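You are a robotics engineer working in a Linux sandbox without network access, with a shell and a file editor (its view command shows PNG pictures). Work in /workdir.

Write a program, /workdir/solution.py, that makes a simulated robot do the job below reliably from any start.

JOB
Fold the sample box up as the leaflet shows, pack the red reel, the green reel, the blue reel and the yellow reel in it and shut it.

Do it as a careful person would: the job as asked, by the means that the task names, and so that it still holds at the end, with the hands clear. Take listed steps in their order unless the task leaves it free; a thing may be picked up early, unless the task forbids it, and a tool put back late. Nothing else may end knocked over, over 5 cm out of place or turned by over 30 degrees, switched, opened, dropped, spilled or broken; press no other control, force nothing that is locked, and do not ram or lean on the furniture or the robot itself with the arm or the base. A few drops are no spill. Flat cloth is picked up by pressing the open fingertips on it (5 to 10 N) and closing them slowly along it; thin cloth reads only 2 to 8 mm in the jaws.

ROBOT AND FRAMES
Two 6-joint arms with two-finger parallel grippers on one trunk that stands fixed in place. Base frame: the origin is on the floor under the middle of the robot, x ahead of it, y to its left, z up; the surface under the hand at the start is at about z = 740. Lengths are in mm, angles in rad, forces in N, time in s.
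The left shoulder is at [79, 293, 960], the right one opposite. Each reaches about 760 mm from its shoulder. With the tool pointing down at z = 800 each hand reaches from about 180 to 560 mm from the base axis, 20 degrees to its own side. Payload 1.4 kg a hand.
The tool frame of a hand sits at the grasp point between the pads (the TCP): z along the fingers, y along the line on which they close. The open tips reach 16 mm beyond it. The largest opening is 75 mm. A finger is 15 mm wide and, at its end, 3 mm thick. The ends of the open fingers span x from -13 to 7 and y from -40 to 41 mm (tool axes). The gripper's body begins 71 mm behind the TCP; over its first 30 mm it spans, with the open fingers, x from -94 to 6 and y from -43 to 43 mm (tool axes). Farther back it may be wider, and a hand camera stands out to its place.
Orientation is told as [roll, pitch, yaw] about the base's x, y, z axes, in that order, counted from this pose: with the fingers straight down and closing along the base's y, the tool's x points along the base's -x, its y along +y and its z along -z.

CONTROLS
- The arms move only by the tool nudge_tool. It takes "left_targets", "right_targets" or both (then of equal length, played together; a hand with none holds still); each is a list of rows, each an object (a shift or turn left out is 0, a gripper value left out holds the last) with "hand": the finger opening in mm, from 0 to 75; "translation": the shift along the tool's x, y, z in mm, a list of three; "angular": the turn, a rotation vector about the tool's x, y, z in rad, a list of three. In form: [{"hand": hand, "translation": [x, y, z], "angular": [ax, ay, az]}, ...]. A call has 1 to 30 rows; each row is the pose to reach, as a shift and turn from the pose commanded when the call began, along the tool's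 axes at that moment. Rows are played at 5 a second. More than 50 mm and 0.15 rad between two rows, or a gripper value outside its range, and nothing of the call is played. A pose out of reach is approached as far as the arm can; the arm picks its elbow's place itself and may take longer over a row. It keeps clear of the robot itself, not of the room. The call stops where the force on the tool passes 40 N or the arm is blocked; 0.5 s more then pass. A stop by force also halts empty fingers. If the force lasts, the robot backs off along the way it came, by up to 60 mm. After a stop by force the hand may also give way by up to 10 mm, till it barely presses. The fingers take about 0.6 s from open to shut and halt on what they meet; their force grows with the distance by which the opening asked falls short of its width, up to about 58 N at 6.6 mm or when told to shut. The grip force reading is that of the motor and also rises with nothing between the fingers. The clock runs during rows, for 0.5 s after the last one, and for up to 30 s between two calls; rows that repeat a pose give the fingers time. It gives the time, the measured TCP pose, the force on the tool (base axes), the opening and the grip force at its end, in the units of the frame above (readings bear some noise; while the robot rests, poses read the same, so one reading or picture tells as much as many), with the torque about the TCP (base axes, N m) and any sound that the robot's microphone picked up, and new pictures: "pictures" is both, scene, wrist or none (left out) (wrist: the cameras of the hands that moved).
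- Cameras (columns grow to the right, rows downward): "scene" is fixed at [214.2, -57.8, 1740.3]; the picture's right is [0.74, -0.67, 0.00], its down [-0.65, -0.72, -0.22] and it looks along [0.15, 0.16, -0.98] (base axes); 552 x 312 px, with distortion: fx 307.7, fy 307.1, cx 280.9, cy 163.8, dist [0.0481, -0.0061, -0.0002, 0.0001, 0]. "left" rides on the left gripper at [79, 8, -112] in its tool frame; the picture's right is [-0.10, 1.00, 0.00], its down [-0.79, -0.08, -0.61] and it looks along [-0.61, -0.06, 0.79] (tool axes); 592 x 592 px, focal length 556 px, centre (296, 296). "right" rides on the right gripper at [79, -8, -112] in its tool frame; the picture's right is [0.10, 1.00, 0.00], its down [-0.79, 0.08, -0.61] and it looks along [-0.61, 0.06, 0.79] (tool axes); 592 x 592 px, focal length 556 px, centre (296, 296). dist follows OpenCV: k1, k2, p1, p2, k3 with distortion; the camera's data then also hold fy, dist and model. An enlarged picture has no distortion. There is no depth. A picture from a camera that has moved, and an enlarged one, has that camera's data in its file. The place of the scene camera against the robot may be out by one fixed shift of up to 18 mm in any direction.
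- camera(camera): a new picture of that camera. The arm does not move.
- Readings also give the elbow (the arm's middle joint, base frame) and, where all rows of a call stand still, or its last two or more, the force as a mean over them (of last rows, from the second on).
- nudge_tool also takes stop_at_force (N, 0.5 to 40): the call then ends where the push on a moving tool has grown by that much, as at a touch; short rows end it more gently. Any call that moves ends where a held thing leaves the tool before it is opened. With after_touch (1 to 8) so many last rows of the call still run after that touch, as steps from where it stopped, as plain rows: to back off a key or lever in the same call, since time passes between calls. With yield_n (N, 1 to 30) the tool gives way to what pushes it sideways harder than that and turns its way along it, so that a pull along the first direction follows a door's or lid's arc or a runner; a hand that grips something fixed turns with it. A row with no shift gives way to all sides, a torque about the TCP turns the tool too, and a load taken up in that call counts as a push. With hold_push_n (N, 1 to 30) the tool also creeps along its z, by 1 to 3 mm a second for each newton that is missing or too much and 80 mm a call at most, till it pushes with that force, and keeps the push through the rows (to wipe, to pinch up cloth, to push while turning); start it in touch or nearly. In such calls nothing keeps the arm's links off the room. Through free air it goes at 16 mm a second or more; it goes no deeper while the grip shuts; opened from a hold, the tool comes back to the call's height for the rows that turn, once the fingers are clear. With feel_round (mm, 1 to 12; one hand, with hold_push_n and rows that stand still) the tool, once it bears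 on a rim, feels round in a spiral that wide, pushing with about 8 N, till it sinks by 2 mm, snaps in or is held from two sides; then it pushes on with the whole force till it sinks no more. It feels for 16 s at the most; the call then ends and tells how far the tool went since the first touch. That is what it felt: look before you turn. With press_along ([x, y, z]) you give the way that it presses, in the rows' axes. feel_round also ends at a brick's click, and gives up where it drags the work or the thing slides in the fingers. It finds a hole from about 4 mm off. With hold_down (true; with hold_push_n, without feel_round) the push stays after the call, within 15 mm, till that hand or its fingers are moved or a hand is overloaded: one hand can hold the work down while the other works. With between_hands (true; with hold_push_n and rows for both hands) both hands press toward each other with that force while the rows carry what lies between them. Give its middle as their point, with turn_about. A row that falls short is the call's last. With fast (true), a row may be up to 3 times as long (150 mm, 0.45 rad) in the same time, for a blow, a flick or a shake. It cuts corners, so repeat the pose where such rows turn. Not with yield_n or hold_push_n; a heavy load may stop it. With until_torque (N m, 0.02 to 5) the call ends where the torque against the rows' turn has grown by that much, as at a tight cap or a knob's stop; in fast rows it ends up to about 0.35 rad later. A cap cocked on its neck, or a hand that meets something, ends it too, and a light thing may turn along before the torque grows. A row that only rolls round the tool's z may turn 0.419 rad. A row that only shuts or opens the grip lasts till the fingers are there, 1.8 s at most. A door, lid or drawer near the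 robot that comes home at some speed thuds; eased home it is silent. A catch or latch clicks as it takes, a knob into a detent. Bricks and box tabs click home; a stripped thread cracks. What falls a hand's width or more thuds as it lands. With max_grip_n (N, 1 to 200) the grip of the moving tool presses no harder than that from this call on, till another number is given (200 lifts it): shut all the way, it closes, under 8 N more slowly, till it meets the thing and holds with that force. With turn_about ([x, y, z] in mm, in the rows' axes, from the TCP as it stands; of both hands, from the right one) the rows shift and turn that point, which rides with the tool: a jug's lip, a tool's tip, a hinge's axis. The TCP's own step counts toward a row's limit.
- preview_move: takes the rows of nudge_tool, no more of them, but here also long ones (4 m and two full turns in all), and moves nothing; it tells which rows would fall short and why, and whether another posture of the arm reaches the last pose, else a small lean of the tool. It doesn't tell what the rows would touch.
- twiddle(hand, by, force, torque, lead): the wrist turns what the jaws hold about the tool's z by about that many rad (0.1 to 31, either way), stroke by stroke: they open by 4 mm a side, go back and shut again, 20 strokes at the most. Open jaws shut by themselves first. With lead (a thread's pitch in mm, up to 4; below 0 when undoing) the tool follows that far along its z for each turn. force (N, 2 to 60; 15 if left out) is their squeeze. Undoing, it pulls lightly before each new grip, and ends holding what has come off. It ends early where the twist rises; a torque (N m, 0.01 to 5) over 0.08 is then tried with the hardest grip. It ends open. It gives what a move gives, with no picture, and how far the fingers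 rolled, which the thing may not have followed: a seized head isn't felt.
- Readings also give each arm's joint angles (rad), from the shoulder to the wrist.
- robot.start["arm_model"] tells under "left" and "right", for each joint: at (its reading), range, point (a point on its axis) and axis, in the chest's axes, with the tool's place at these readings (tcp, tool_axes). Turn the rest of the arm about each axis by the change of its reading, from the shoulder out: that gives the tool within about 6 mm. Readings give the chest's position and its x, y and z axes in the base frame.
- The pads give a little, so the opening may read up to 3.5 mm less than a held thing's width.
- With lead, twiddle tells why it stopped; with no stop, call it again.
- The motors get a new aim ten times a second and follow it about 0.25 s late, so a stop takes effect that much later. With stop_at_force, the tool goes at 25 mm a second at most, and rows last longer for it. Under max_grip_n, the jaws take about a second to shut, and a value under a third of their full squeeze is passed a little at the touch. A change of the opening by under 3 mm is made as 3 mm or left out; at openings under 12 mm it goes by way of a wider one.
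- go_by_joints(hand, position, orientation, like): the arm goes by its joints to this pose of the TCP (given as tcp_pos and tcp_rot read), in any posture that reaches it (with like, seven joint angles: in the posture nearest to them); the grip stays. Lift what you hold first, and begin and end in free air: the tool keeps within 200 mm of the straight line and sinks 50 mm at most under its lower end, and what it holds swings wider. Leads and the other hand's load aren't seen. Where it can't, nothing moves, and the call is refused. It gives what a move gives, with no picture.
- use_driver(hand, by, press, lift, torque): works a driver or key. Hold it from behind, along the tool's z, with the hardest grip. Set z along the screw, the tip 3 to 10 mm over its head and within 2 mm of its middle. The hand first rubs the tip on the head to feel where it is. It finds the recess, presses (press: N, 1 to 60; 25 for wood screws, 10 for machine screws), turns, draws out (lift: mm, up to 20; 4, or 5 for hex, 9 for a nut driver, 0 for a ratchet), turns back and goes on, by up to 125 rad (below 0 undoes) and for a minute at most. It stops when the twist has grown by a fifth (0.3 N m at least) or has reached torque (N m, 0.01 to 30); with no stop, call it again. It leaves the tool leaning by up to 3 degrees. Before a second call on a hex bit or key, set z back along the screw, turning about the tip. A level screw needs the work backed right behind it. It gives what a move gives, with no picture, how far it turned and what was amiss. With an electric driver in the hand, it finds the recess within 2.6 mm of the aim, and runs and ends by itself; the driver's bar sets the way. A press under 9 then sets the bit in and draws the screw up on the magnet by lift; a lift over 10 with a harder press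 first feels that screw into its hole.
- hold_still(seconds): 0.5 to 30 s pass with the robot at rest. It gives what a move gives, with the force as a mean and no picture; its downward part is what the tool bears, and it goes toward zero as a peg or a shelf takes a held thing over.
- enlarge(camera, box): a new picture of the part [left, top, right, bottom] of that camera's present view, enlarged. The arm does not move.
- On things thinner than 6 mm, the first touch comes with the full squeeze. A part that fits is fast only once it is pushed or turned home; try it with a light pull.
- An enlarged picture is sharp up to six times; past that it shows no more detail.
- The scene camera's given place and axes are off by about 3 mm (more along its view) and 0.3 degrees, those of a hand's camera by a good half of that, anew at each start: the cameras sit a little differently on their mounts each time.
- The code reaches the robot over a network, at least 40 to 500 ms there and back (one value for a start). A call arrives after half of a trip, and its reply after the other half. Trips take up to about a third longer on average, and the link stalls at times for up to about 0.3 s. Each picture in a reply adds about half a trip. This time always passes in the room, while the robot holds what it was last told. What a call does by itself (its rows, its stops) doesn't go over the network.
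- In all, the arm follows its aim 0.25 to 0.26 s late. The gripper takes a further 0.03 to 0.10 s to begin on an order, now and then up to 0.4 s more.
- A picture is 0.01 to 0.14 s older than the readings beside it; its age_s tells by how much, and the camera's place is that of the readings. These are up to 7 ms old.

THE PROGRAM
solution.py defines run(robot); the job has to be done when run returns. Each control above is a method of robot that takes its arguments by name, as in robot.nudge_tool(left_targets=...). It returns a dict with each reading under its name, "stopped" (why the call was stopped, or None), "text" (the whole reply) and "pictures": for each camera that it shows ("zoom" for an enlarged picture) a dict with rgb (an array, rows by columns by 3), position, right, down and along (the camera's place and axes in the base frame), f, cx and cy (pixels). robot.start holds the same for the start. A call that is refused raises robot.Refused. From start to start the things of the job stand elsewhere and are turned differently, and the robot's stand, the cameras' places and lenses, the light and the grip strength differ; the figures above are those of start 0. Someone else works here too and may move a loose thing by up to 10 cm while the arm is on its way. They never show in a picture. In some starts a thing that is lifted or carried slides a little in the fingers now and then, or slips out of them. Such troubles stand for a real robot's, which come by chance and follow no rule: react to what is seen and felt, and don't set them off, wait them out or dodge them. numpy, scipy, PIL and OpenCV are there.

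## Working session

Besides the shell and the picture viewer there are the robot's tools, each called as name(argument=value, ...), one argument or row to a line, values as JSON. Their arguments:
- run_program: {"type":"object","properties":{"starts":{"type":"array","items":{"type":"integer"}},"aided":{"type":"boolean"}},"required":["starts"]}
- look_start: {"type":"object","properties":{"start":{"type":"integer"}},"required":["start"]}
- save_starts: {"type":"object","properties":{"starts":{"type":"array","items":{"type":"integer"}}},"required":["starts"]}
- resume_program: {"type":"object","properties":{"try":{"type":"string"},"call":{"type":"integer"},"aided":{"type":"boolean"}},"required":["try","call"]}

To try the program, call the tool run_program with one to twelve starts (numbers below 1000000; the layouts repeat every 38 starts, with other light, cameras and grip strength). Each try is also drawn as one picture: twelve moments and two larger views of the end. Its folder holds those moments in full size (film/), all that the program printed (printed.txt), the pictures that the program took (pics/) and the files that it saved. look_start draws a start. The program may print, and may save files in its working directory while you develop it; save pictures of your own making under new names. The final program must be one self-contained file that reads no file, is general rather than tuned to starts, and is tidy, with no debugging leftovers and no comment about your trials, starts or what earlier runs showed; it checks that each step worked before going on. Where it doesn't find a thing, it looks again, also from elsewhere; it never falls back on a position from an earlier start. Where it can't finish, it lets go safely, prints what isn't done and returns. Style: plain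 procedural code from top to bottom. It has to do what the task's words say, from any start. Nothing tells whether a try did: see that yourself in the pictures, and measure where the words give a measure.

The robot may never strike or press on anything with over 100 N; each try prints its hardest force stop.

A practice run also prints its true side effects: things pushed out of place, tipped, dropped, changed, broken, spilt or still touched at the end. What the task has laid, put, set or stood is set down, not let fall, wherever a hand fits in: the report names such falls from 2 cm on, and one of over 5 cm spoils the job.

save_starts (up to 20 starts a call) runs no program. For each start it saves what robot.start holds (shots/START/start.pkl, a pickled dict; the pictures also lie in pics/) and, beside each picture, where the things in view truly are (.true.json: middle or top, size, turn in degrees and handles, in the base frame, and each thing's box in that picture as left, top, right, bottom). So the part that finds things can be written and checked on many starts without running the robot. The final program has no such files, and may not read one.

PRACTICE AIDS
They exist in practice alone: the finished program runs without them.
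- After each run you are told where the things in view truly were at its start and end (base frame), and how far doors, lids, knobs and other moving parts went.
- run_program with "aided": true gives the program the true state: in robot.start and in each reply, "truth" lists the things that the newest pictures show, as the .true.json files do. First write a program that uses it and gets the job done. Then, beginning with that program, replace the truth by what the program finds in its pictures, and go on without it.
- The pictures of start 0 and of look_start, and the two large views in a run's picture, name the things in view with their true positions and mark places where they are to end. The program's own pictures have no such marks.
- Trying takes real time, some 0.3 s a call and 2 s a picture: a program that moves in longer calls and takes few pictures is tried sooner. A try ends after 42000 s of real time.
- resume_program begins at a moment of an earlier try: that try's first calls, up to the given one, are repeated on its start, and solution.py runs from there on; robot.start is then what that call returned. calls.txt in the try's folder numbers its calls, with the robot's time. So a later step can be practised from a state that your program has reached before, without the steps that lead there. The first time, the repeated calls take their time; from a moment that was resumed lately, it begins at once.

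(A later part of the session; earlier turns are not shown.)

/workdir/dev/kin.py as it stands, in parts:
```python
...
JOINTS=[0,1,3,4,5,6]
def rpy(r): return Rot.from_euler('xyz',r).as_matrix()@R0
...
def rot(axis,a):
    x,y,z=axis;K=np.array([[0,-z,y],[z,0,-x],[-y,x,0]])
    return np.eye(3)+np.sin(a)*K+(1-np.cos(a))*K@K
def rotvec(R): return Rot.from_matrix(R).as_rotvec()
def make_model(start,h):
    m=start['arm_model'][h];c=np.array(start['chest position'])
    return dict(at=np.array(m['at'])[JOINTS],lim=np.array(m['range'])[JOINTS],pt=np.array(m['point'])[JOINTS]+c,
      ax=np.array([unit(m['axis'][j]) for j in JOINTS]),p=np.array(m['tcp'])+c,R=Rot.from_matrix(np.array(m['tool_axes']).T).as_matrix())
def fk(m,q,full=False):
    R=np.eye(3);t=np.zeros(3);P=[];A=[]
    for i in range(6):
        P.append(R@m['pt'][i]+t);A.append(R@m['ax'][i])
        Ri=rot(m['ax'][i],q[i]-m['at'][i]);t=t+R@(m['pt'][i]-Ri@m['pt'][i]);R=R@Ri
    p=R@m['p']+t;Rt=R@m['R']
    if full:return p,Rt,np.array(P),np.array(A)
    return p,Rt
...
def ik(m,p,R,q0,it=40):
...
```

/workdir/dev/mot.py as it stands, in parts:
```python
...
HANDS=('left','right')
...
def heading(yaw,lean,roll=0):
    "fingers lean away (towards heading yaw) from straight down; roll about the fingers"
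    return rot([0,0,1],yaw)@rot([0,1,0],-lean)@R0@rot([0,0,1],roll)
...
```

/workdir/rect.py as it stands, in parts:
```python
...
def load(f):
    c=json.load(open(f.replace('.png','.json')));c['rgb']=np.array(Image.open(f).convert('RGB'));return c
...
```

```bash
cd /workdir; cat dev/vis.py dev/aid.py dev/steps.py
```

```text
import cv2
from scipy.optimize import least_squares
from scipy.ndimage import map_coordinates
TABLE=740.;CARD=2.8
# name: parent, a point of the hinge, its axis, cut edges (card on the left hand when walked along)
def mirrored(panel,name_of):
    parent,at,axis,cuts=panel
    return name_of(parent),(at[0],-at[1]),(-axis[0],axis[1]),[[(u,-v) for u,v in reversed(c)] for c in cuts]
def both(cuts): return cuts+[[(u,-v) for u,v in reversed(c)] for c in cuts]
PANELS={
 'base':(None,(0,0),(1,0),both([[(-67,26.3),(-67,62.7),(-62.1,62.7),(-62.1,26.3),(-67,26.3)]])),
 'front':('base',(-71.6,0),(0,1),both([[(-76,81.8),(-119,81.8)]])),
 'top':('front',(-119.7,0),(0,1),both([[(-120,78.2),(-126,78.2)]])),
 'inner':('top',(-126.4,0),(0,1),both([[(-127,78.2),(-170.7,75.3),(-170.7,61),(-173.9,59.5),(-173.9,28.5),(-170.7,27),(-170.7,0)]])),
 'back':('base',(71.5,0),(0,-1),both([[(119,80.8),(72,80.8)]])),
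 'lid':('back',(119.6,0),(0,-1),both([[(250.7,76.8),(244,76.8)]])),
 'tuck':('lid',(250.7,0),(0,-1),both([[(290.2,0),(290.2,60.3),(251,71.5)]])),
 'side+':('base',(0,81.5),(1,0),[[(67.7,128.1),(-67.7,128.1)]]),
 'fear+':('side+',(-68.2,0),(0,1),[[(-68.5,126.4),(-107,126.4),(-127,116.2),(-127,83.9),(-68.5,83.9)]]),
 'bear+':('side+',(68.2,0),(0,-1),[[(68.5,84.1),(122.6,84.1),(122.6,117),(103.5,126.4),(68.5,126.4)]]),
 'wing+':('lid',(0,76.9),(1,0),[[(243.5,77.5),(229,115.8),(168.5,115.8),(155,108.5),(139.5,98),(131,90),(126.5,83),(125,77.5)]]),
}
for _n in [n for n in PANELS if n.endswith('+')]:
    PANELS[_n[:-1]+'-']=mirrored(PANELS[_n],lambda n:n.replace('+','-'))
def panel_frame(name,ang):
    parent,at,axis,_=PANELS[name]
    if parent is None:return np.eye(3),np.zeros(3)
    R,t=panel_frame(parent,ang);a=np.array([*at,0.]);Ri=rot([*axis,0.],np.radians(ang.get(name,0.)))
    return R@Ri,t+R@(a-Ri@a)
def cut_points(name,step=3.):
    P=[];T=[]
    for c in PANELS[name][3]:
        for a,b in zip(c,c[1:]):
            a=np.array([*a,0.]);b=np.array([*b,0.]);L=np.linalg.norm(b-a);n=max(1,int(L/step))
            P+=[a+(b-a)*(i+.5)/n for i in range(n)];T+=[(b-a)/L]*n
    T=np.array(T);return np.array(P),np.cross(T,[0,0,1.])
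def flat_edges(names=PANELS):
    e=[cut_points(n) for n in names]
    return np.vstack([p for p,_ in e])+[0,0,CARD/2],np.vstack([n for _,n in e])
def box_frame(b): return rot([0,0,1],b[2]),np.array([b[0],b[1],TABLE+CARD/2])
def cam_pose(c): return np.array(c['position'],float),Rot.from_matrix(np.column_stack([c['right'],c['down'],c['along']])).as_matrix()
def project(c,P,pose=None):
    p,R=pose or cam_pose(c);d=(P-p)@R;z=np.maximum(d[...,2],1.);x=d[...,0]/z;y=d[...,1]/z
    if c.get('dist') is not None:
        k1,k2,p1,p2,k3=c['dist'];r2=x*x+y*y;g=1+k1*r2+k2*r2*r2+k3*r2**3
        x,y=x*g+2*p1*x*y+p2*(r2+2*x*x),y*g+p1*(r2+2*y*y)+2*p2*x*y
    return np.stack([c['f']*x+c['cx']-.5,c.get('fy',c['f'])*y+c['cy']-.5],-1)
def edge_maps(c,blur):
    rgb=np.asarray(c['rgb']).astype(np.float32)
    l=np.log(cv2.GaussianBlur(rgb,(0,0),blur)+8);L=l[...,1]
    l=np.log(cv2.GaussianBlur(rgb,(0,0),max(blur,1.5))+8);C=l[...,0]-1.45*l[...,1]+.45*l[...,2]
    g=cv2.GaussianBlur(rgb,(0,0),1.);warm=((g[...,0]>1.15*g[...,2])&(g[...,1]>55)&(g[...,0]>.98*g[...,1])).astype(np.uint8)
    ok=cv2.morphologyEx(warm,cv2.MORPH_CLOSE,cv2.getStructuringElement(cv2.MORPH_ELLIPSE,(19,19)))
    ok=cv2.erode(ok,np.ones((7,7)),borderValue=0).astype(np.float32)
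    out=[]
    for X,k in((L,blur/.03),(C,max(blur,1.5)/.012)):
        out+=[cv2.Sobel(X,cv2.CV_32F,1,0)*k/8*ok,cv2.Sobel(X,cv2.CV_32F,0,1)*k/8*ok]
    return np.stack(out+[ok],-1)
def pixel_normals(c,P,N,pose=None):
    q=project(c,P,pose);T=np.cross([0,0,1.],N)
    t=project(c,P+T,pose)-q;n=np.stack([t[:,1],-t[:,0]],-1);n/=np.linalg.norm(n,axis=1,keepdims=True)+1e-9
    return q,n*np.sign(((project(c,P+N,pose)-q)*n).sum(1))[:,None]
def response(g,n):
    a=-(g[...,0]*n[...,0]+g[...,1]*n[...,1]);b=-(g[...,2]*n[...,0]+g[...,3]*n[...,1])
    return a/(1+np.abs(a)*.5)+.6*b/(1+np.abs(b))
def sample(M,q):
    return np.concatenate([cv2.remap(np.ascontiguousarray(M[...,k:k+4]),q[...,0].astype(np.float32),q[...,1].astype(np.float32),cv2.INTER_LINEAR).reshape(*q.shape[:2],-1) for k in(0,4)],-1)
def snap(M,q,n,reach):
    s=np.arange(-reach,reach+.01,.5);g=sample(M,q[:,None]+s[None,:,None]*n[:,None])
    r=response(g,n[:,None]);k=np.argmax(r*(1-.3*(s/reach)**2),1);i=np.arange(len(q))
    good=(r[i,k]>.35)&(k>0)&(k<len(s)-1)&(g[:,len(s)//2,4]>.9);k=np.clip(k,1,len(s)-2)
    a,b,c=r[i,k-1],r[i,k],r[i,k+1];d=np.clip(.25*(a-c)/np.minimum(a-2*b+c,-1e-6),-.5,.5)
    return q+(s[k]+d)[:,None]*n,good*np.minimum(b,1.),g[:,len(s)//2,4]>.9
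def turned(pose,x):
    return pose[0]+x[:3],pose[1]@Rot.from_rotvec(x[3:6]).as_matrix()
def coarse_camera(c,P,N,pose,span=70,rolls=np.radians(np.arange(-6,6.1,1.5))):
    M=edge_maps(c,2.5);H,W=M.shape[:2];best=(-1e9,)
    d=np.arange(-span,span+1,3);DX,DY=[a.ravel() for a in np.meshgrid(d,d)]
    for roll in rolls:
        ps=turned(pose,np.array([0,0,0,0,0,roll]));q,n=pixel_normals(c,P[::2],N[::2],ps)
        k=(q[:,0]>-span)&(q[:,0]<W+span)&(q[:,1]>-span)&(q[:,1]<H+span);q=q[k];n=n[k]
        x=(q[:,0]-c['cx'])/c['f'];y=(q[:,1]-c['cy'])/c['f']
        X=q[:,0]+DX[:,None]*(1+x*x)+DY[:,None]*x*y;Y=q[:,1]+DY[:,None]*(1+y*y)+DX[:,None]*x*y
        sc=response(M[np.clip(Y+.5,0,H-1).astype(int),np.clip(X+.5,0,W-1).astype(int)],n).sum(1);j=np.argmax(sc)
        if sc[j]>best[0]:best=(sc[j],turned(ps,np.array([0,0,0,DY[j]/c['f'],-DX[j]/c['f'],0])))
    return best[1]
def fit_camera(c,P,N,pose,sig=(10,.05),reaches=(14,10,7,5,3,2.5)):
    x=np.zeros(6);prior=np.array([sig[0]]*3+[sig[1]]*3);maps={}
    for reach in reaches:
        b=2. if reach>6 else 1.
        if b not in maps:maps[b]=edge_maps(c,b)
        q,n=pixel_normals(c,P,N,turned(pose,x));t,w,seen=snap(maps[b],q,n,reach);k=w>0
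        f=lambda x:np.r_[((project(c,P[k],turned(pose,x))-t[k])*n[k]).sum(1)*w[k],x/prior]
        s=least_squares(f,x,loss='soft_l1' if reach>6 else 'cauchy',f_scale=reach/4,x_scale=prior);x=s.x
    e=f(x)[:-6]/w[k]
    return turned(pose,x),dict(n=int((np.abs(e)<1.5).sum()),seen=int(seen.sum()),rms=float(np.sqrt(np.mean(np.minimum(e*e,4)))),info=s.jac.T@s.jac,k=k,t=t,nn=n,w=w)
def draw(c,P,pose=None,col=(255,0,0),im=None):
    im=np.array(c['rgb']).copy() if im is None else im
    for x,y in project(c,P,pose):
        if abs(x)<5000 and abs(y)<5000:cv2.circle(im,(int(x*16+.5),int(y*16+.5)),14,col,-1,cv2.LINE_AA,4)
    return im
S.fix={h:(np.zeros(3),np.eye(3)) for h in HANDS}
def true_box():
    for t in S.r.get('truth',[]):
        if t['name']=='sample box': S.box=[t['centre'][0],t['centre'][1],np.radians(t['yaw']+90)]
def locate(h,names=PANELS):
    c=S.robot.camera(camera=h)['pictures'][h]
    Rb,tb=box_frame(S.box);P,N=flat_edges(names);P=P@Rb.T+tb;N=N@Rb.T
    p0=cam_pose(c);p2,i=fit_camera(c,P,N,coarse_camera(c,P,N,p0))
    tp=pose(h)[0];D=p2[1]@p0[1].T;S.fix[h]=(p2[0]+D@(tp-p0[0])-tp,D)
    print('locate',h,S.fix[h][0].round(1),np.degrees(rotvec(D)).round(1),i['n'],i['seen'])
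def B(u,v,z):
    Rb,tb=box_frame(S.box);return Rb@np.array([u,v,0.])+[tb[0],tb[1],TABLE+z]
def BR(R): return box_frame(S.box)[0]@R
def aim(h,p,R,tip):
    d,D=S.fix[h];return np.asarray(p,float)-R@np.asarray(tip,float)-d,D.T@R
def where(h,tip):
    p,R=pose(h);d,D=S.fix[h];Rb,tb=box_frame(S.box);return Rb.T@(p+d+D@R@np.asarray(tip,float)-[tb[0],tb[1],TABLE])
def rep(tag,h,tip):
    p,R=pose(h);print(tag,h[0],'t',S.r['t'],'tip',where(h,tip).round(1),'p-cmd',(p-S.cmd[h][0]).round(1),'F',S.r[h+'_force'],'o',S.r[h+'_opening'],S.r.get('sound',''),end='');angles()
def Rx(a):return rot([1,0,0],a)
def Ry(a):return rot([0,1,0],a)
def Rz(a):return rot([0,0,1],a)
ONLY=None
def angles(r=None):
    out=[]
    for t in (r or S.r).get('truth',[]):
        if 'now' in t and t['name'].startswith('sample box') and abs(t['now'])>.6: out.append(''.join(w[0] for w in t['name'].split()[2:])+f"={t['now']:.0f}")
        if t['name']=='sample box': out.append(f"box={t['centre']},{t['yaw']},t{t['tilt']}")
    print('  |',' '.join(out))
UP=np.array([0,0,1.]);SIDE={'left':1,'right':-1}
def state(tag,*hs):
    print(tag,S.r['t'],end=' ')
    for h in hs:
        w=S.want[h];p,R=real_pose(h,joints(h));Rb,tb=box_frame(S.box)
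        print(h[0],'err',(Rb.T@(p+R@w['tip']-w['p'])).round(0).astype(int).tolist(),'F',np.round(S.r[h+'_force']).astype(int).tolist(),'o',S.r[h+'_opening'],'g',S.r[h+'_grasp_force'],end=' ')
    print(*[l for l in S.r['text'].split('\n') if 'sound' in l or 'hear' in l],end='');angles()
def park(h):
    w=S.want.get(h) or W(*real_pose(h,joints(h)));p=w['p']-w['R']@w['tip']
    go(**{h:[W([p[0],p[1],max(p[2],850)],w['R']),W([270,SIDE[h]*290,920],heading(-SIDE[h]*.3,0))]})
def grip_limit(h,n):
    w=S.want[h];go(hold=0,opt=dict(max_grip_n=n),**{h:dict(w,n=1)})
class Flap:
    def __init__(s,h,c,n,L,yaw,pitch):
        s.h=h;s.c=np.array([*c,CARD]);s.n=np.array([*n,0.]);s.L=L;s.Rh=heading(yaw,pitch);s.s=np.sign(s.Rh[:,1]@s.n)
    def R(s,psi):return BR(rot(np.cross(UP,s.n),psi)@s.Rh)
    def at(s,d,z,psi,o,F=0,cmd=None,n=None,side=1):
        return W(B(*(s.c+s.n*d+UP*z)),s.R(psi),(4,side*s.s*(o/2+1.5),16),(0,0,-F),o if cmd is None else cmd,n)
    def go(s,ways,**k):return go(**{s.h:ways},**k)
    def o(s):return S.r[s.h+'_opening']
def start_flap(f,upto,G=12,F=28,names=PANELS):
    h=f.h;out=-f.L-5
    f.go(f.at(out+38,75,-.05,74,side=0));locate(h,names)
    f.go(f.at(out,10,-.05,74,side=-1),opt=dict(max_grip_n=G))
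    f.go([f.at(out,-CARD-.5,-.05,74,side=-1),f.at(out,-CARD,-.05,74,3,side=-1),f.at(out+38.5,-1.4,-.026,74,14,side=0)],step=6)
    S.want[h]['o']=0
    f.go(f.at(out+40.5,-1.4,-.026,74,F,0,4,side=0));state('closed',h)
    d=f.o()+1.5-f.L
    def at(a):
        a=np.radians(a);y=d+f.L*np.cos(a);z=f.L*np.sin(a)-1.4
        return f.at(d,0,np.arctan2(z,y)+.01,np.hypot(y,z)-1.5,F,0,1)
    f.go([at(a) for a in np.arange(upto%2.5,upto+1,2.5)]);state('rolled',h)
    w=S.want[h];w['o']=f.o();psi=np.arctan2(f.L*np.sin(np.radians(upto))-1.4,d+f.L*np.cos(np.radians(upto)))
    f.go([f.at(d,0,psi,f.o(),n=3),f.at(d,8,psi,75)]);state('off',h)
def finish_flap(f,a0,over,lam=.68):
    h=f.h;true_box();e=f.L*np.cos(np.radians(a0));z=f.L*np.sin(np.radians(a0))
    d=-e+(z-2)*np.tan(lam)-2;o=36
    f.go([f.at(-e-14,z+25,0,75,side=-1),f.at(-e-14,z+10,-lam,o,side=-1),f.at(-e-10,1,-lam,o,side=-1),f.at(d,0,-lam,o,side=-1,n=3)],opt=dict(max_grip_n=40));state('under',h)
    r=f.L-(z-2)/np.cos(lam)
    def held(psi,o=3,cmd=0,F=2):return f.at(r*np.sin(psi),r*np.cos(psi)-1.4,psi,o,F,cmd,side=0)
    f.go(dict(held(-lam,F=0),n=6),hold=3);state('pinch',h)
    f.go([held(p) for p in np.linspace(-lam,0,7)]);state('upright',h)
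    f.go([held(p) for p in np.linspace(0,over,6)],hold=2);state('over',h)
    f.go([held(p,F=0) for p in np.linspace(over,0,5)]);state('back',h)
    f.go([held(0,cmd=30,F=0),f.at(0,70,0,30,side=0)]);state('free',h)
def begin(robot):
    init(robot);S.scene=robot.camera(camera='scene')['pictures']['scene'];look('scene');true_box()
    for h in HANDS:anchor(h)
def other(h):return 'left' if h=='right' else 'right'
def holder(h,u,v,F=15,lean=.55,yaw=1.4,o=75,z=70):
    R=BR(heading(-SIDE[h]*yaw,lean))
    go(**{h:[W(B(u,v,z),R,(4,0,16),o=o),W(B(u,v,12),R,(4,0,16))]})
    go(**{h:[W(B(u,v,0),R,(4,0,16),n=2),W(B(u,v,0),R,(4,0,16),n=1),W(B(u,v,0),R,(4,0,16),(0,0,-F))]})
    state('hold',h)
def unhold(h,z=80):
    w=S.want[h];go(**{h:[W(w['p'],w['R'],w['tip']),W(w['p']+UP*z,w['R'],w['tip'])]})
def nose(f,a,psi=-.7,F=0,away=0,s=14,n=None):
    a=np.radians(a);N=np.array([np.sin(a),np.cos(a)]);T=np.array([-np.cos(a),np.sin(a)]);b=max(a,-psi*0+np.radians(68))
    d,z=T*f.L-N*(1.4+away)-s*np.array([-np.cos(b),np.sin(b)])
    return W(B(*(f.c+f.n*d+UP*(max(z+1.4,4)-CARD))),f.R(psi),(4,f.s*3,16),BV(*(f.n*N[0]+UP*N[1]))*F,0,n)
```

```bash
cd /workdir; ls pics | head -50; ls runs | tail -5; cat dev/mock.py dev/load.py mk.sh; cat dev/t12.py; cat shots/0/pics/*scene*.true.json | head -c 3000
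```

```text
a.png
b.png
leaf.png
034_start18
034_start3
034_start7
035_start18
035_start3
import sys,pickle,json,runpy,numpy as np,os
sys.path.insert(0,'/workdir/dev')
exec(open('/workdir/dev/kin.py').read())
class Refused(Exception):pass
class Mock:
    Refused=Refused
    def __init__(s,n):
        s.start=pickle.load(open(f'/workdir/shots/{n}/start.pkl','rb'));s.r=dict(s.start);s.m={h:make_model(s.start,h) for h in('left','right')}
        s.truth=json.load(open(f'/workdir/shots/{n}/pics/000_scene.true.json'))['things'];s.start['truth']=s.truth;s.n=0
        s.pose={h:(np.array(s.r[h+'_tcp_pos']),rpy(s.r[h+'_tcp_rot'])) for h in s.m}
        s.q={h:ik(s.m[h],*s.pose[h],np.array(s.r[h+'_joint angles'])[JOINTS])[0] for h in s.m}
    def out(s,pics=()):
        s.n+=1;r=dict(s.r,truth=s.truth,stopped=None,text='',pictures={k:s.start['pictures'].get(k,s.start['pictures']['scene']) for k in pics})
        for h in s.m:
            q=np.zeros(7);q[JOINTS]=s.q[h];r[h+'_joint angles']=q.tolist();r[h+'_tcp_pos']=s.pose[h][0].tolist();r[h+'_tcp_rot']=to_rpy(s.pose[h][1]).tolist()
        s.r=r;return r
    def nudge_tool(s,**a):
        hs=[h for h in s.m if h+'_targets' in a]
        for h in hs:
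            rows=a[h+'_targets'];assert 1<=len(rows)<=30;p0,R=s.pose[h];last=s.pose[h];bad=set()
            for w in rows:
                p=p0+R@w.get('translation',[0,0,0]);Rn=R@Rot.from_rotvec(w.get('angular',[0,0,0])).as_matrix()
                assert np.linalg.norm(p-last[0])<=50 and np.linalg.norm(rotvec(last[1].T@Rn))<=.15,'long row';last=p,Rn
                s.q[h],e,mg=ik(s.m[h],p,Rn,s.q[h])
                if e>1 or mg.min()<0:bad.add(f'limit j{mg.argmin()}' if mg.min()<0 else 'reach')
                o=w.get('hand',s.r[h+'_opening']);assert 0<=w.get('hand',0)<=75;s.r[h+'_opening']=o;c=max(43,o/2+30)
                P=np.array([[x,y,z] for x in(-94,6) for y in(-c,c) for z in(-71,-101)]+[[x,y,z] for x in(75,100) for y in(-20,20) for z in(-110,-130)]+[[0,y,16] for y in(-o/2-3,o/2+3)])@Rn.T+p
                if ((P[:,0]<160)&(P[:,2]>780)&(P[:,2]<850)).any():bad.add('platform')
            if bad:print('   MOCK',s.n,h,bad,p.round())
            s.pose[h]=last
        k=a.get('pictures');return s.out({'wrist':hs,'both':hs+['scene'],'scene':['scene']}.get(k,()))
    def go_by_joints(s,hand,position,orientation,like=None):
        s.pose[hand]=np.array(position),rpy(orientation);s.q[hand]=ik(s.m[hand],*s.pose[hand],s.q[hand],200)[0];return s.out()
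    def camera(s,camera):return s.out([camera])
    def enlarge(s,camera,box):return s.out(['zoom'])
    def hold_still(s,seconds):return s.out()
    def preview_move(s,**a):return s.out()
os.makedirs('/tmp/mock',exist_ok=True);os.chdir('/tmp/mock')
g=runpy.run_path('/workdir/solution.py');G=g['run'].__globals__
for k in('locate','state','angles'):
    if k in G:G[k]=lambda *a,**k:None
m=Mock(int(sys.argv[1]));g['run'](m);print('mock ok',m.n,'calls')
import os
for _f in ('kin','mot','vis'): exec(open(f'/workdir/dev/{_f}.py').read())
from PIL import Image
np.set_printoptions(precision=2,suppress=True,linewidth=170)
def tile(ims,cols,sc,out='pics/a.png'):
    h=max(i.shape[0] for i in ims);w=max(i.shape[1] for i in ims);W=Image.new('RGB',(w*cols,h*((len(ims)+cols-1)//cols)))
    for k,i in enumerate(ims):W.paste(Image.fromarray(i),((k%cols)*w,(k//cols)*h))
    W.resize((int(W.size[0]*sc),int(W.size[1]*sc)),Image.LANCZOS).save(out)
#!/bin/bash
cd /workdir; cat "$@" > solution.py; python3 -c "import ast;ast.parse(open('solution.py').read())"
exec(open('/workdir/dev/load.py').read())
import pickle,sys
D=[d for d in pickle.load(open('dev/cal1.pkl','rb')) if d['good']>80 and d['good']>.72*d['seen']]
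runs=sorted({d['run'] for d in D});keys=sorted({(d['run'],d['h']) for d in D})
skew=lambda v:np.array([[0,-v[2],v[1]],[v[2],0,-v[0]],[-v[1],v[0],0]])
# each picture -> 6-vector (shift of the tcp, turn) with its information
for d in D:
    p,R,P,A=fk(d['m'],d['q'],True);d['J']=np.vstack([np.cross(A,d['tp']-P).T,A.T]);d['Pj']=P;d['A']=A
    tq=lambda x,j:np.cross(x-P[j],[0,0,-1.])@A[j]/1000
    com=p+R@[0,0,-110]
    d['g']=np.array([[tq(P[2],j)*(j<2),tq(P[4],j)*(j<4),tq(com,j)] for j in range(6)])
    d['s']=np.clip(d['lag']/np.array([4,13,11,10,8,8.])*1000,-1,1);p0=cam_pose(d['cam']);Rb,tb=box_frame(d['box']);X=d['P']@Rb.T+tb
    def f(e):
        Dr=Rot.from_rotvec(e[3:]).as_matrix();return ((project(d['cam'],X,(d['tp']+e[:3]+Dr@(p0[0]-d['tp']),Dr@p0[1]))-d['t'])*d['n']).sum(1)*d['w']
    s=least_squares(f,np.r_[d['dp'],d['dr']],loss='cauchy',f_scale=1,x_scale=[1]*3+[.005]*3);d['e']=s.x
    C=np.linalg.inv(s.jac.T@s.jac/12+np.diag([1e-4]*3+[1]*3))+np.diag([.3]*3+[.0015]*3)**2;d['L']=np.linalg.cholesky(np.linalg.inv(C)).T;d['C']=C;d['cp']=p0[0]
def design(d,use):
    col={};k=d['run'][-2:]+d['h'][0];J=d['J'];I=np.eye(3);sg=1 if d['h']=='left' else -1
    def about(p,a):return np.r_[np.cross(a,d['tp']-p),a]
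    for i in range(2):col['box%s%d'%(k[:2],i)]=(np.r_[I[i],0,0,0],.3)
    col['box%s2'%k[:2]]=(about(np.array([*d['box'][:2],740]),I[2]),.005)
    for j in range(6):col[f'off{k}{j}']=(J[:,j],.03)
    for i in range(3):col[f'cam{k}{i}']=(np.r_[d['tR'][:,i],0,0,0],1.5);col[f'cam{k}{i+3}']=(about(d['cp'],d['tR'][:,i]),.003)
    if 'g' in use:
        for j,c in((1,0),(1,1),(1,2),(2,1),(2,2),(3,2),(4,2),(5,2)):col[f'g{j}{c}']=(J[:,j]*d['g'][j,c],.2)
    if 'G' in use:
        for j,c in((1,2),(2,2),(3,2),(4,2)):col[f'G{k}{j}']=(J[:,j]*d['g'][j,c],.1)
    if 's' in use:
        for j in range(6):col[f's{j}']=(J[:,j]*d['s'][j],.01)
    if 'b' in use:
        for j in (3,4,5):col[f'b{j}']=(J[:,j]*np.tanh(d['g'][j,2]/.01),.01)
    if 'm' in use:
        for i in range(3):col[f'm{k}{i}']=(np.r_[I[i],0,0,0],3);col[f'm{k}{i+3}']=(about(d['Pj'][0],I[i]),.01)
    if 'l' in use:
        for j in range(6):col[f'l{k}{j}']=(J[:,j]*d['q'][j],.01)
    if 'h' in use:
        for j in range(6):col[f'hs{k}{j}']=(J[:,j]*np.sin(d['q'][j]),.01);col[f'hc{k}{j}']=(J[:,j]*np.cos(d['q'][j]),.01)
    return col
for use in('','s','gs','gsb','gsbm','gsbl','gsbh','Gsb','gsbml','gsbmh'):
    cols=[design(d,use) for d in D];names=sorted({n for c in cols for n in c});ix={n:i for i,n in enumerate(names)};pr=np.zeros(len(names));A=np.zeros((len(D),6,len(names)))
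    for k,c in enumerate(cols):
        for n,(v,s) in c.items():A[k,:,ix[n]]=v;pr[ix[n]]=s
    WA=np.array([d['L']@a for d,a in zip(D,A)]);Wy=np.array([d['L']@d['e'] for d in D]);w=np.ones(len(D))
    for it in range(5):
        H=np.einsum('k,kij,kil->jl',w,WA,WA)+np.diag(pr**-2.);x=np.linalg.solve(H,np.einsum('k,kij,ki->j',w,WA,Wy));c2=((WA@x-Wy)**2).sum(1);w=1/(1+c2/20)
    e=A@x-np.array([d['e'] for d in D]);gd=np.array([np.trace(d['C'][:3,:3])<6 for d in D])
    print(repr(use),'chi2 med',np.median(c2).round(1),'tcp rms',np.sqrt((e[gd,:3]**2).mean(0)).round(1),gd.sum(),'deg',np.degrees(np.sqrt((e[gd,3:]**2).mean(0))).round(2),'box',x[[ix[n] for n in names if n[:3]=='box']])
    if use in('gsb','gsbm','gsbl'):
        for pre in sorted({n[:-1] for n in names if n[:3] not in('box','cam')}):print('   ',pre,np.array([x[ix[n]]*(1 if pre[0]=='m' and n[-1]<'3' else 1000) for n in names if n[:-1]==pre]).round(1),end='')
        print()
{"time_s": 0.0, "things": [{"name": "sample box", "centre": [408.0, 40.0, 741.0], "size": [163.0, 143.0, 3.0], "yaw": -78.0, "tilt": 0, "foot_top_z": [740.0, 743.0], "box": [271, 142, 336, 184]}, {"name": "reel", "centre": [358.0, 402.0, 754.0], "size": [54.0, 54.0, 20.0], "yaw": 152.0, "tilt": 0, "foot_top_z": [744.0, 764.0], "box": [214, 106, 229, 114]}, {"name": "sample box inside", "top": [410.0, 41.0, 743.0], "size": [136.0, 106.0], "yaw": -78.0}, {"name": "reel", "centre": [316.0, 322.0, 754.0], "size": [54.0, 54.0, 20.0], "yaw": 152.0, "tilt": 0, "foot_top_z": [744.0, 764.0], "box": [219, 122, 235, 138]}, {"name": "reel", "centre": [393.0, -199.0, 754.0], "size": [54.0, 54.0, 20.0], "yaw": -117.0, "tilt": 0, "foot_top_z": [744.0, 764.0], "box": [343, 222, 362, 239]}, {"name": "reel", "centre": [473.0, -239.0, 754.0], "size": [54.0, 54.0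, 20.0], "yaw": -117.0, "tilt": 0, "foot_top_z": [744.0, 764.0], "box": [370, 214, 389, 232]}, {"name": "sample box left side", "centre": [387.0, 144.0, 741.0], "moves": "turns", "axis": [0.98, 0.21, 0.0], "pivot": [392.0, 120.0, 741.0], "now": -0.0, "shut_open": [90.0, 0.0], "box": [260, 136, 295, 175]}, {"name": "sample box left front ear", "centre": [291.0, 124.0, 741.0], "handles": [[271.0, 109.0, 741.0]], "moves": "turns", "axis": [-0.21, 0.98, 0.0], "pivot": [320.0, 130.0, 741.0], "now": -0.0, "shut_open": [90.0, 0.0], "box": [252, 167, 271, 189]}, {"name": "sample box inner wall", "centre": [261.0, 9.0, 741.0], "handles": [[246.0, 6.0, 741.0]], "moves": "turns", "axis": [-0.21, 0.98, 0.0], "pivot": [285.0, 14.0, 741.0], "now": 0.0, "shut_open": [90.0, 0.0], "box": [254, 189, 288, 228]}, {"name": "sample box wall top", "centre": [288.0, 15.0, 741.0], "moves": "turns", "axis": [-0.21, 0.98, 0.0], "pivot": [291.0, 16.0, 741.0], "now": -0.0, "shut_open": [90.0, 0.0], "box": [263, 188, 272, 195]}, {"name": "sample box front wall", "centre": [315.0, 21.0, 741.0], "moves": "turns", "axis": [-0.21, 0.98, 0.0], "pivot": [338.0, 26.0, 741.0], "now": -0.0, "shut_open": [90.0, 0.0], "box": [262, 176, 283, 194]}, {"name": "sample box right front ear", "centre": [335.0, -83.0, 741.0], "handles": [[311.0, -83.0, 741.0]], "moves": "turns", "axis": [-0.21, 0.98, 0.0], "pivot": [363.0, -78.0, 741.0], "now": -0.0, "shut_open": [90.0, 0.0]}, {"name": "sample box left back ear", "centre": [480.0, 163.0, 741.0], "handles": [[502.0, 158.0, 741.0]], "moves": "turns", "axis": [0.21, -0.98, 0.0], "pivot": [453.0, 158.0, 741.0], "now": 0.0, "shut_open": [90.0, 0.0], "box": [285, 125, 304, 142]}, {"name": "first sample tray", "centre": [337.0, 362.0, 746.0], "size": [160.0, 200.0, 12.0], "yaw":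 152.0, "tilt": 0, "foot_top_z": [740.0, 752.0], "box": [199, 105, 254, 151]}, {"name": "sample box right side", "centre": [430.0, -63.0, 741.0], "moves": "turns", "axis": [-0.98, -0.21, 0.0], "pivot": [425.0, -39.0, 741.0], "now": -0.0, "shut_open": [90.0, 0.0], "box": [326, 171, 347, 202]}, {"name": "sample box back wall", "centre": [502
```

View /workdir/start0/pics/000_scene.png

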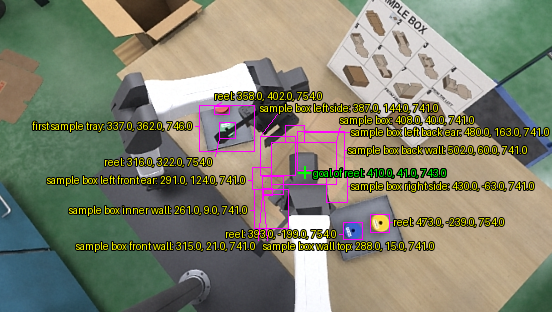

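View /workdir/pics/leaf.png

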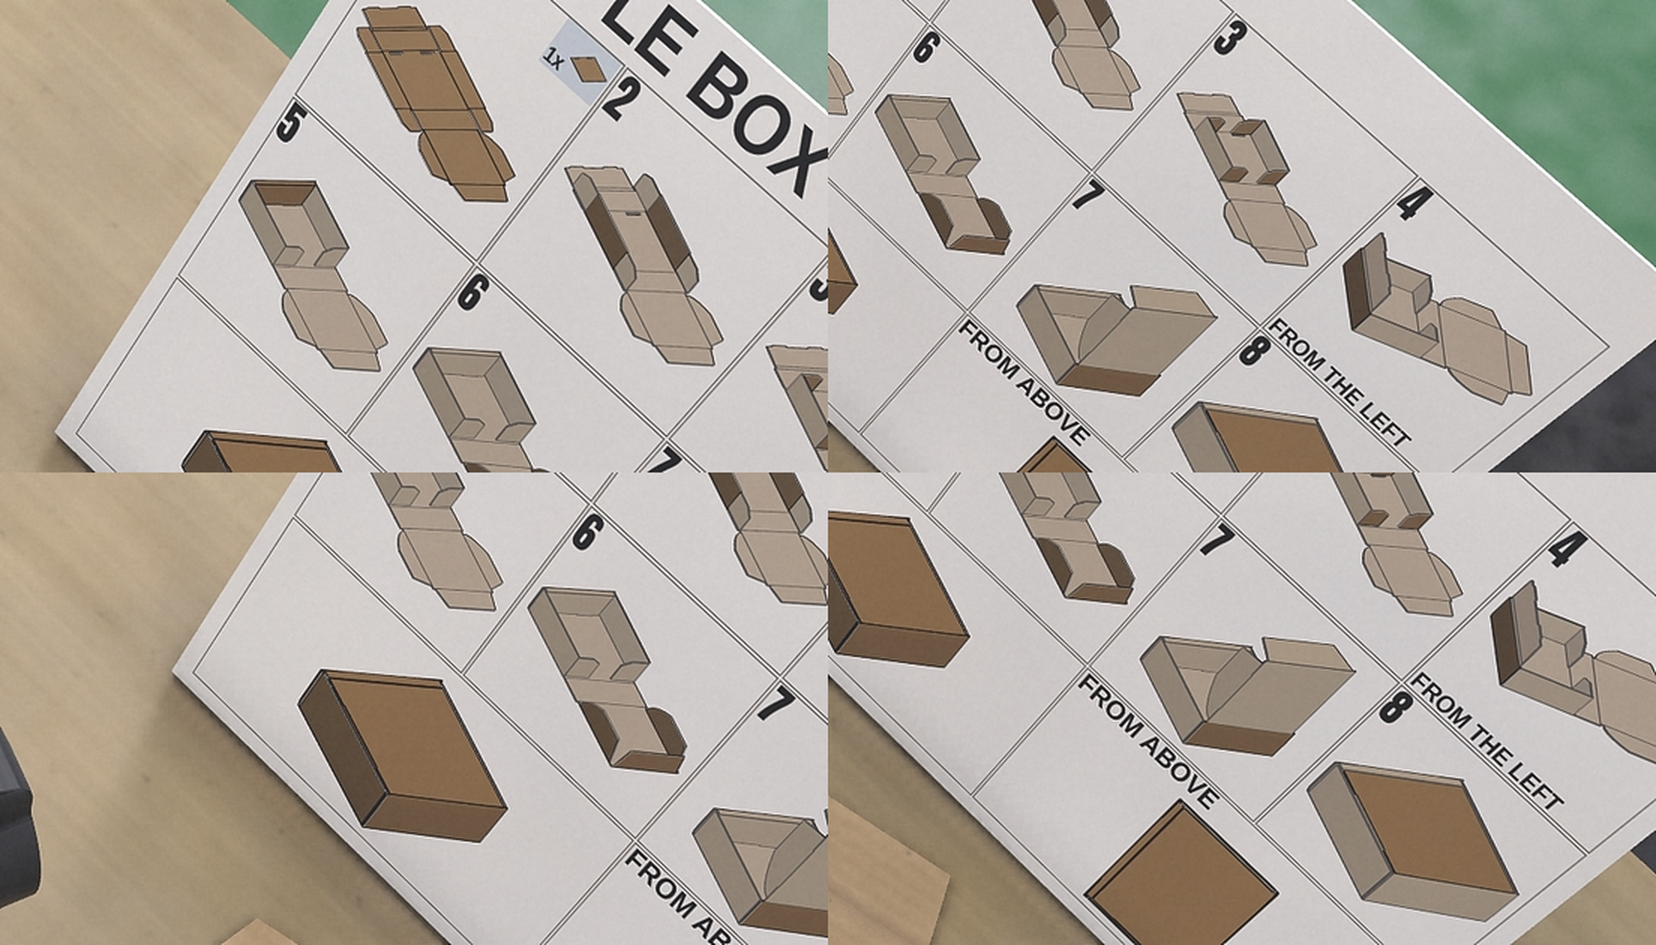

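```bash
cd /workdir; python3 - <<'E'
import json
for n in range(20):
    T=json.load(open(f'shots/{n}/pics/000_scene.true.json'))['things']
    s=''
    for t in T:
        if t['name']=='sample box': s=f"box {t['centre'][:2]} {t['yaw']+90:.0f} "+s
        elif 'tray' in t['name']: s+=f" | tray {t['centre'][:2]} {t['yaw']}"
        elif not t['name'].startswith('sample box') and t['name']!='reel': s+=f" | {t['name']} {t.get('centre')} {t.get('size')} {t.get('yaw')}"
    print(n,s.replace('.0',''))
E
cat dev/e11.py dev/e14.py; cat runs/035_start18/printed.txt | tail -20
```

```text
0 box [408, 40] 12  | tray [337, 362] 152
1 box [423, -22] -28  | tray [414, -297] 67
2 box [369, -59] -2  | tray [415, -324] -147 | tray [326, 208] -79
3 box [421, 24] -16  | tray [521, -241] -111
4 box [379, 53] 14  | tray [450, 319] 3
5 box [403, 73] -6  | tray [365, 426] -106 | tray [336, -206] 86
6 box [430, 7] -15  | tray [449, 300] -101
7 box [306, -21] 0  | tray [318, -340] -19
8 box [412, -81] -22  | tray [456, 228] -154 | tray [383, -345] -151
9 box [367, -59] -26  | tray [394, -360] 179 | near end flap [450, 635, 741] None None
10 box [304, -37] -18  | tray [266, 228] 176
11 box [412, 100] 9  | tray [365, -184] 85 | tray [398, 347] 114
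12 box [312, 80] -19  | tray [403, -203] -120 | tray [325, 389] -14
13 box [401, 98] 29  | tray [418, 389] 72 | tray [368, -235] 143
14 box [467, 71] 21  | tray [425, -259] 21
15 box [302, 13] 8  | tray [452, 329] -142
16 box [305, -77] -9 
17 box [426, 15] 28  | tray [416, -244] 109
18 box [363, 3] -3 
19 box [453, 55] 8  | tray [495, -241] 48
def run(robot):
    begin(robot)
    Rr=BR(heading(1.3,.6));Rl=BR(heading(-1.57,.6))
    go(right=W(B(0,-60,90),Rr,(0,0,16),o=75),left=W(B(0,135,90),Rl,(0,0,16),o=0))
    locate('right',['base','front','back','top','inner','lid'])
    go(right=[W(B(20,-68,10),Rr,(4,0,16)),W(B(20,-68,1),Rr,(4,0,16)),W(B(20,-68,1.4),Rr,(4,0,16),(0,0,-12))],step=10)
    state('hold','right')
    r=36
    def at(a,R,off=4):
        a=np.radians(a);return W(B(0,81.5-(-r*np.cos(a)-off*np.sin(a)),r*np.sin(a)-off*np.cos(a)),R,(-3,0,16))
    go(left=[at(40,Rl,25),at(50,Rl)])
    for a in [60,90,120,130,140,150,160,170,180]:
        R=Rl
        go(left=at(a,R));learn('left');go(left=at(a,R),hold=0);learn('left')
        print(a,wrench('left').round(1),end=' ');look('scene');state('p','left')
        if a==170:zoom()
    S.off['left']*=0
    go(left=[at(a,Rl) for a in range(170,40,-10)]+[at(40,Rl,25)]);look('scene');state('rel','left');wait(10);look('scene');angles()
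    dump()
def run(robot):
    begin(robot);h='right'
    f=Flap(h,(0,-81.5),(0,1),46.6,0,.1)
    f.go(f.at(-f.L+20,85,0,74,side=0));locate(h,[n for n in PANELS if n[1:4] not in('ide','ear')])
    w=nose(f,21);w['p']=w['p']-BV(*f.n)*14
    f.go([dict(w,p=w['p']+UP*40),dict(w,p=w['p']+UP*6)])
    holder('left',0,45)
    f.go([w,nose(f,21,n=2)]);state('edge',h)
    f.go([nose(f,a,F=2.5) for a in range(25,61,7)]);look('scene');state('60',h)
    def upto(a0,a1,F=3):f.go([nose(f,a,-.6,F=F) for a in np.linspace(a0,a1,6)]);look('scene');state('max',h)
    def back(a0):f.go([nose(f,a,-.6) for a in np.linspace(a0,55,6)]);look('scene');state('rest',h)
    upto(60,130);back(130)
    upto(60,130);wait(30);look('scene');angles();back(130)
    for i in range(4):f.go([nose(f,a,-.6,F=3) for a in [70,90,110,130,130,110,90,70]])
    back(70)
    upto(60,130);f.go(nose(f,145,-.6,F=10));look('scene');state('145',h);back(140)
    upto(60,130);f.go(nose(f,152,-.6,F=17));look('scene');state('152',h);back(140)
    f.go(dict(nose(f,55,-.3),p=B(0,-120,90)));zoom()
    dump()
```

```bash
cd /workdir; cat > dev/t14.py <<'E'
exec(open('/workdir/dev/load.py').read())
import glob
st=pickle.load(open('shots/18/start.pkl','rb'));m={h:make_model(st,h) for h in HANDS}
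f=sorted(glob.glob('runs/*_start18/log.pkl'))[-1];L=pickle.load(open(f,'rb'));print(f,len(L))
for h in HANDS:
    E=[]
    for c,r in L:
        p,R=fk(m[h],np.array(r[h+'_joint angles'])[JOINTS]);E.append(np.r_[p-r[h+'_tcp_pos'],1000*rotvec(R@rpy(r[h+'_tcp_rot']).T)])
    print(h,np.mean(E,0),np.std(E,0))
print(L[-1][1]['text'][:1500])
q0=np.array(st['left_joint angles'])[JOINTS]
for name,R in [('down',heading(0,0)),('pitch.3',heading(0,.3)),('h-90 p.3',heading(-1.57,.3)),('h-90 p.3 psi.7',rot([0,1,0],-.7)@heading(-1.57,.3)),('wing psi.7',rot([1,0,0],.7)@heading(0,.3))]:
    out=[]
    for y in(-80,0,80):
        q=q0;ok=[]
        for x in range(300,760,10):
            q,e,mg=ik(m['left'],np.array([x,y,756.]),R,q,100)
            if e<1 and mg.min()>.03:ok.append(x)
        out.append((min(ok),max(ok)) if ok else None)
    print(name,out)
print(m['left']['pt'],m['left']['ax'],m['left']['at'])
E
python3 dev/t14.py; cat dev/e15.py | head -30; cat runs/025_start18/printed.txt | cut -c1-200 | tail -22
```

```text
runs/033_start18/log.pkl 22
left [-0.09 -0.02 -0.1   0.2  -0.12 -0.13] [0.22 0.26 0.22 0.56 0.68 1.17]
right [ 0.05 -0.15  0.03  0.36 -0.03  0.08] [0.28 0.25 0.23 0.78 1.26 0.74]
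t: 155.8
left_tcp_pos: [369.1, 69.3, 754.9]
left_tcp_rot: [-0.026, -0.553, -1.503]
left_force: [1.6, 1.6, 18.5]
left_ft_torque: [-0.05, 0.55, -0.13]
left_opening: 74.8
left_grasp_force: 0.1
left_joint angles: [0.527, 0.597, 0.0, 2.058, 0.175, 1.105, -0.908]
left_elbow: [205.0, 215.1, 1178.0]
right_tcp_pos: [346.6, -108.1, 845.1]
right_tcp_rot: [0.295, -0.117, -0.164]
right_force: [0.1, -0.7, -3.1]
right_ft_torque: [0.02, -0.03, 0.06]
right_opening: 0.0
right_grasp_force: 45.2
right_joint angles: [0.433, 0.307, 0.0, 2.054, 0.517, 1.393, 0.604]
right_elbow: [151.0, -258.0, 1211.9]
right joints allow a turn about the tool's z of: [1.396, -2.793]
chest position: [-0.2, -0.1, 959.9]
chest axes: [[1.0, 0.0, 0.0002], [0.0, 1.0, 0.0], [-0.0002, 0.0, 1.0]]
down [(300, 390), (300, 460), (300, 500)]
pitch.3 [(300, 460), (300, 530), (300, 570)]
h-90 p.3 [(300, 460), (300, 520), (300, 560)]
h-90 p.3 psi.7 [(300, 620), (300, 680), (300, 710)]
wing psi.7 [None, (300, 320), (300, 460)]
[[  60.   299.9  919. ]
 [  76.6  288.7  959.9]
 [ 153.1  237.4 1207.3]
 [ 362.3   97.2 1193.4]
 [ 395.2   75.2 1119.4]
 [ 362.3   97.  1084.1]] [[ 0.    0.   -1.  ]
 [ 0.56  0.83  0.  ]
 [ 0.56  0.83  0.  ]
 [ 0.56  0.83  0.  ]
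 [ 0.83 -0.56  0.  ]
 [ 0.    0.01  1.  ]] [0.59 0.36 1.51 1.27 1.56 0.58]
def run(robot):
    begin(robot);rng=np.random.default_rng(int(S.box[0]));out=[]
    for h in HANDS:
        park(other(h));s=SIDE[h];n=0
        while n<22:
            u,v,z=rng.uniform(-60,170),rng.uniform(-90,110)*s,rng.uniform(55,130)
            yaw=-s*rng.uniform(-1,2.6);lx,ly=rng.uniform(-.15,.5),rng.uniform(-.3,.7)*s
            R=Ry(-lx)@Rx(-ly)@heading(yaw,0);p=B(u,v,z);tcp=p-R@[0,0,16]
            cam=tcp+R@[95,0,-125];fin=tcp+R@[-95,0,-85]
            if min(cam[0],fin[0],p[0])<230 or min(cam[2],fin[2])<815 or max(cam[0],fin[0])>S.box[0]+270:continue
            q,e,mg=ik(S.m[h],tcp,R,S.q.setdefault(h,joints(h)),100)
            if e>1 or mg.min()<.15:continue
            q0=S.q[h];ws=[]
            k=int(np.abs(q-q0).max()/.25)+2
            for t in np.linspace(0,1,k+1)[1:]:
                pp,RR=fk(S.m[h],q0+(q-q0)*t);ws.append(W(pp,RR,o=75))
            if min(min(w['p'][2]-45,(w['p']+w['R']@[95,0,-125])[2]-60,(w['p']+w['R']@[-95,0,-85])[2]-60) for w in ws)<740 or min((w['p']+w['R']@d)[0] for w in ws for d in([95,0,-125],[-95,0,-85]))<200:continue
            go(pic='wrist',hold=2,**{h:ws});n+=1
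            out.append(dict(h=h,r=S.r,cmd=S.cmd[h],lag=S.lag[h].copy(),qw=S.q[h].copy()))
    park('right');look('scene');z=zoom(50,0,260)
    pickle.dump(dict(start=robot.start,box=S.box,data=out,zoom=z),open('cal.pkl','wb'))
locate right [ 4.5 -2.2 -2. ] [-0.8  0.9  0.7] 177 186
closed 11.3 r err [-8, -7, -6] F [-1, -4, 26] o 66.2 g 9.6   | box=[362.0, 0.0, 741.0],-93.0,t0
rolled 17.4 r err [-5, -10, -7] F [-2, -5, 25] o 44.0 g 10.2   | box=[363.0, 4.0, 741.0],-93.0,t0 rs=44
off 19.0 r err [1, -6, -1] F [4, 5, -4] o 75.1 g 0.1   | box=[363.0, 6.0, 742.0],-94.0,t0 rs=21
under 23.6 r err [0, 0, 0] F [-1, -2, 2] o 35.9 g 0.1   | box=[363.0, 8.0, 742.0],-94.0,t0 rs=21
pinch 25.9 r err [1, 1, -2] F [0, -1, -3] o 0.0 g 11.6   | box=[368.0, 29.0, 742.0],-95.0,t0 rs=21
upright 29.4 r err [-2, -3, -4] F [-2, -3, 2] o 0.0 g 12.2   | box=[368.0, 29.0, 742.0],-95.0,t0 rs=21
over 31.6 r err [-1, 2, -5] F [-3, -4, 1] o 0.0 g 11.9   | box=[368.0, 29.0, 742.0],-95.0,t0 rs=21
back 34.2 r err [-2, 0, -1] F [3, 4, -1] o 0.0 g 12.1   | box=[368.0, 29.0, 742.0],-95.0,t0 rs=21
free 36.7 r err [0, 0, 0] F [-4, -2, -1] o 30.0 g 0.1   | box=[368.0, 29.0, 742.0],-95.0,t0 rs=21
  | box=[368.0, 29.0, 742.0],-95.0,t0 rs=21
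locate left [ 1.  -3.9  0.9] [-1.7 -2.3 -0.8] 205 221
closed 47.2 l err [-6, 2, -3] F [-1, 3, 28] o 71.0 g 12.0   | box=[368.0, 30.0, 741.0],-96.0,t0 rs=21
rolled 52.8 l err [-2, 5, 1] F [-1, 3, 28] o 55.9 g 7.4   | box=[368.0, 29.0, 741.0],-96.0,t0 ls=55 rs=21
off 54.4 l err [-3, 8, 0] F [3, -4, -2] o 75.1 g 0.1   | box=[368.0, 29.0, 742.0],-96.0,t0 ls=25 rs=21
under 58.8 l err [-1, 0, -2] F [1, 1, 1] o 35.9 g 0.1   | box=[368.0, 29.0, 742.0],-96.0,t0 ls=25 rs=21
pinch 61.8 l err [-1, -6, 7] F [1, 0, 0] o 2.2 g 35.5   | box=[364.0, 17.0, 741.0],-97.0,t0 ls=48 rs=21
upright 65.2 l err [3, -9, 12] F [-5, 3, 10] o 2.2 g 36.1   | box=[368.0, 16.0, 741.0],-98.0,t0 ls=86 rs=21
over 67.3 l err [5, -15, 17] F [-4, 1, 10] o 2.2 g 35.6   | box=[368.0, 16.0, 741.0],-98.0,t0 ls=115 rs=21
back 70.0 l err [4, -9, 13] F [1, -2, 6] o 2.2 g 35.0   | box=[368.0, 17.0, 741.0],-98.0,t0 ls=88 rs=21
free 71.6 l err [1, -4, 3] F [-1, 0, -2] o 30.0 g 0.0   | box=[368.0, 15.0, 742.0],-97.0,t0 ls=60 rs=21
  | box=[368.0, 15.0, 742.0],-97.0,t0 ls=60 rs=21
```

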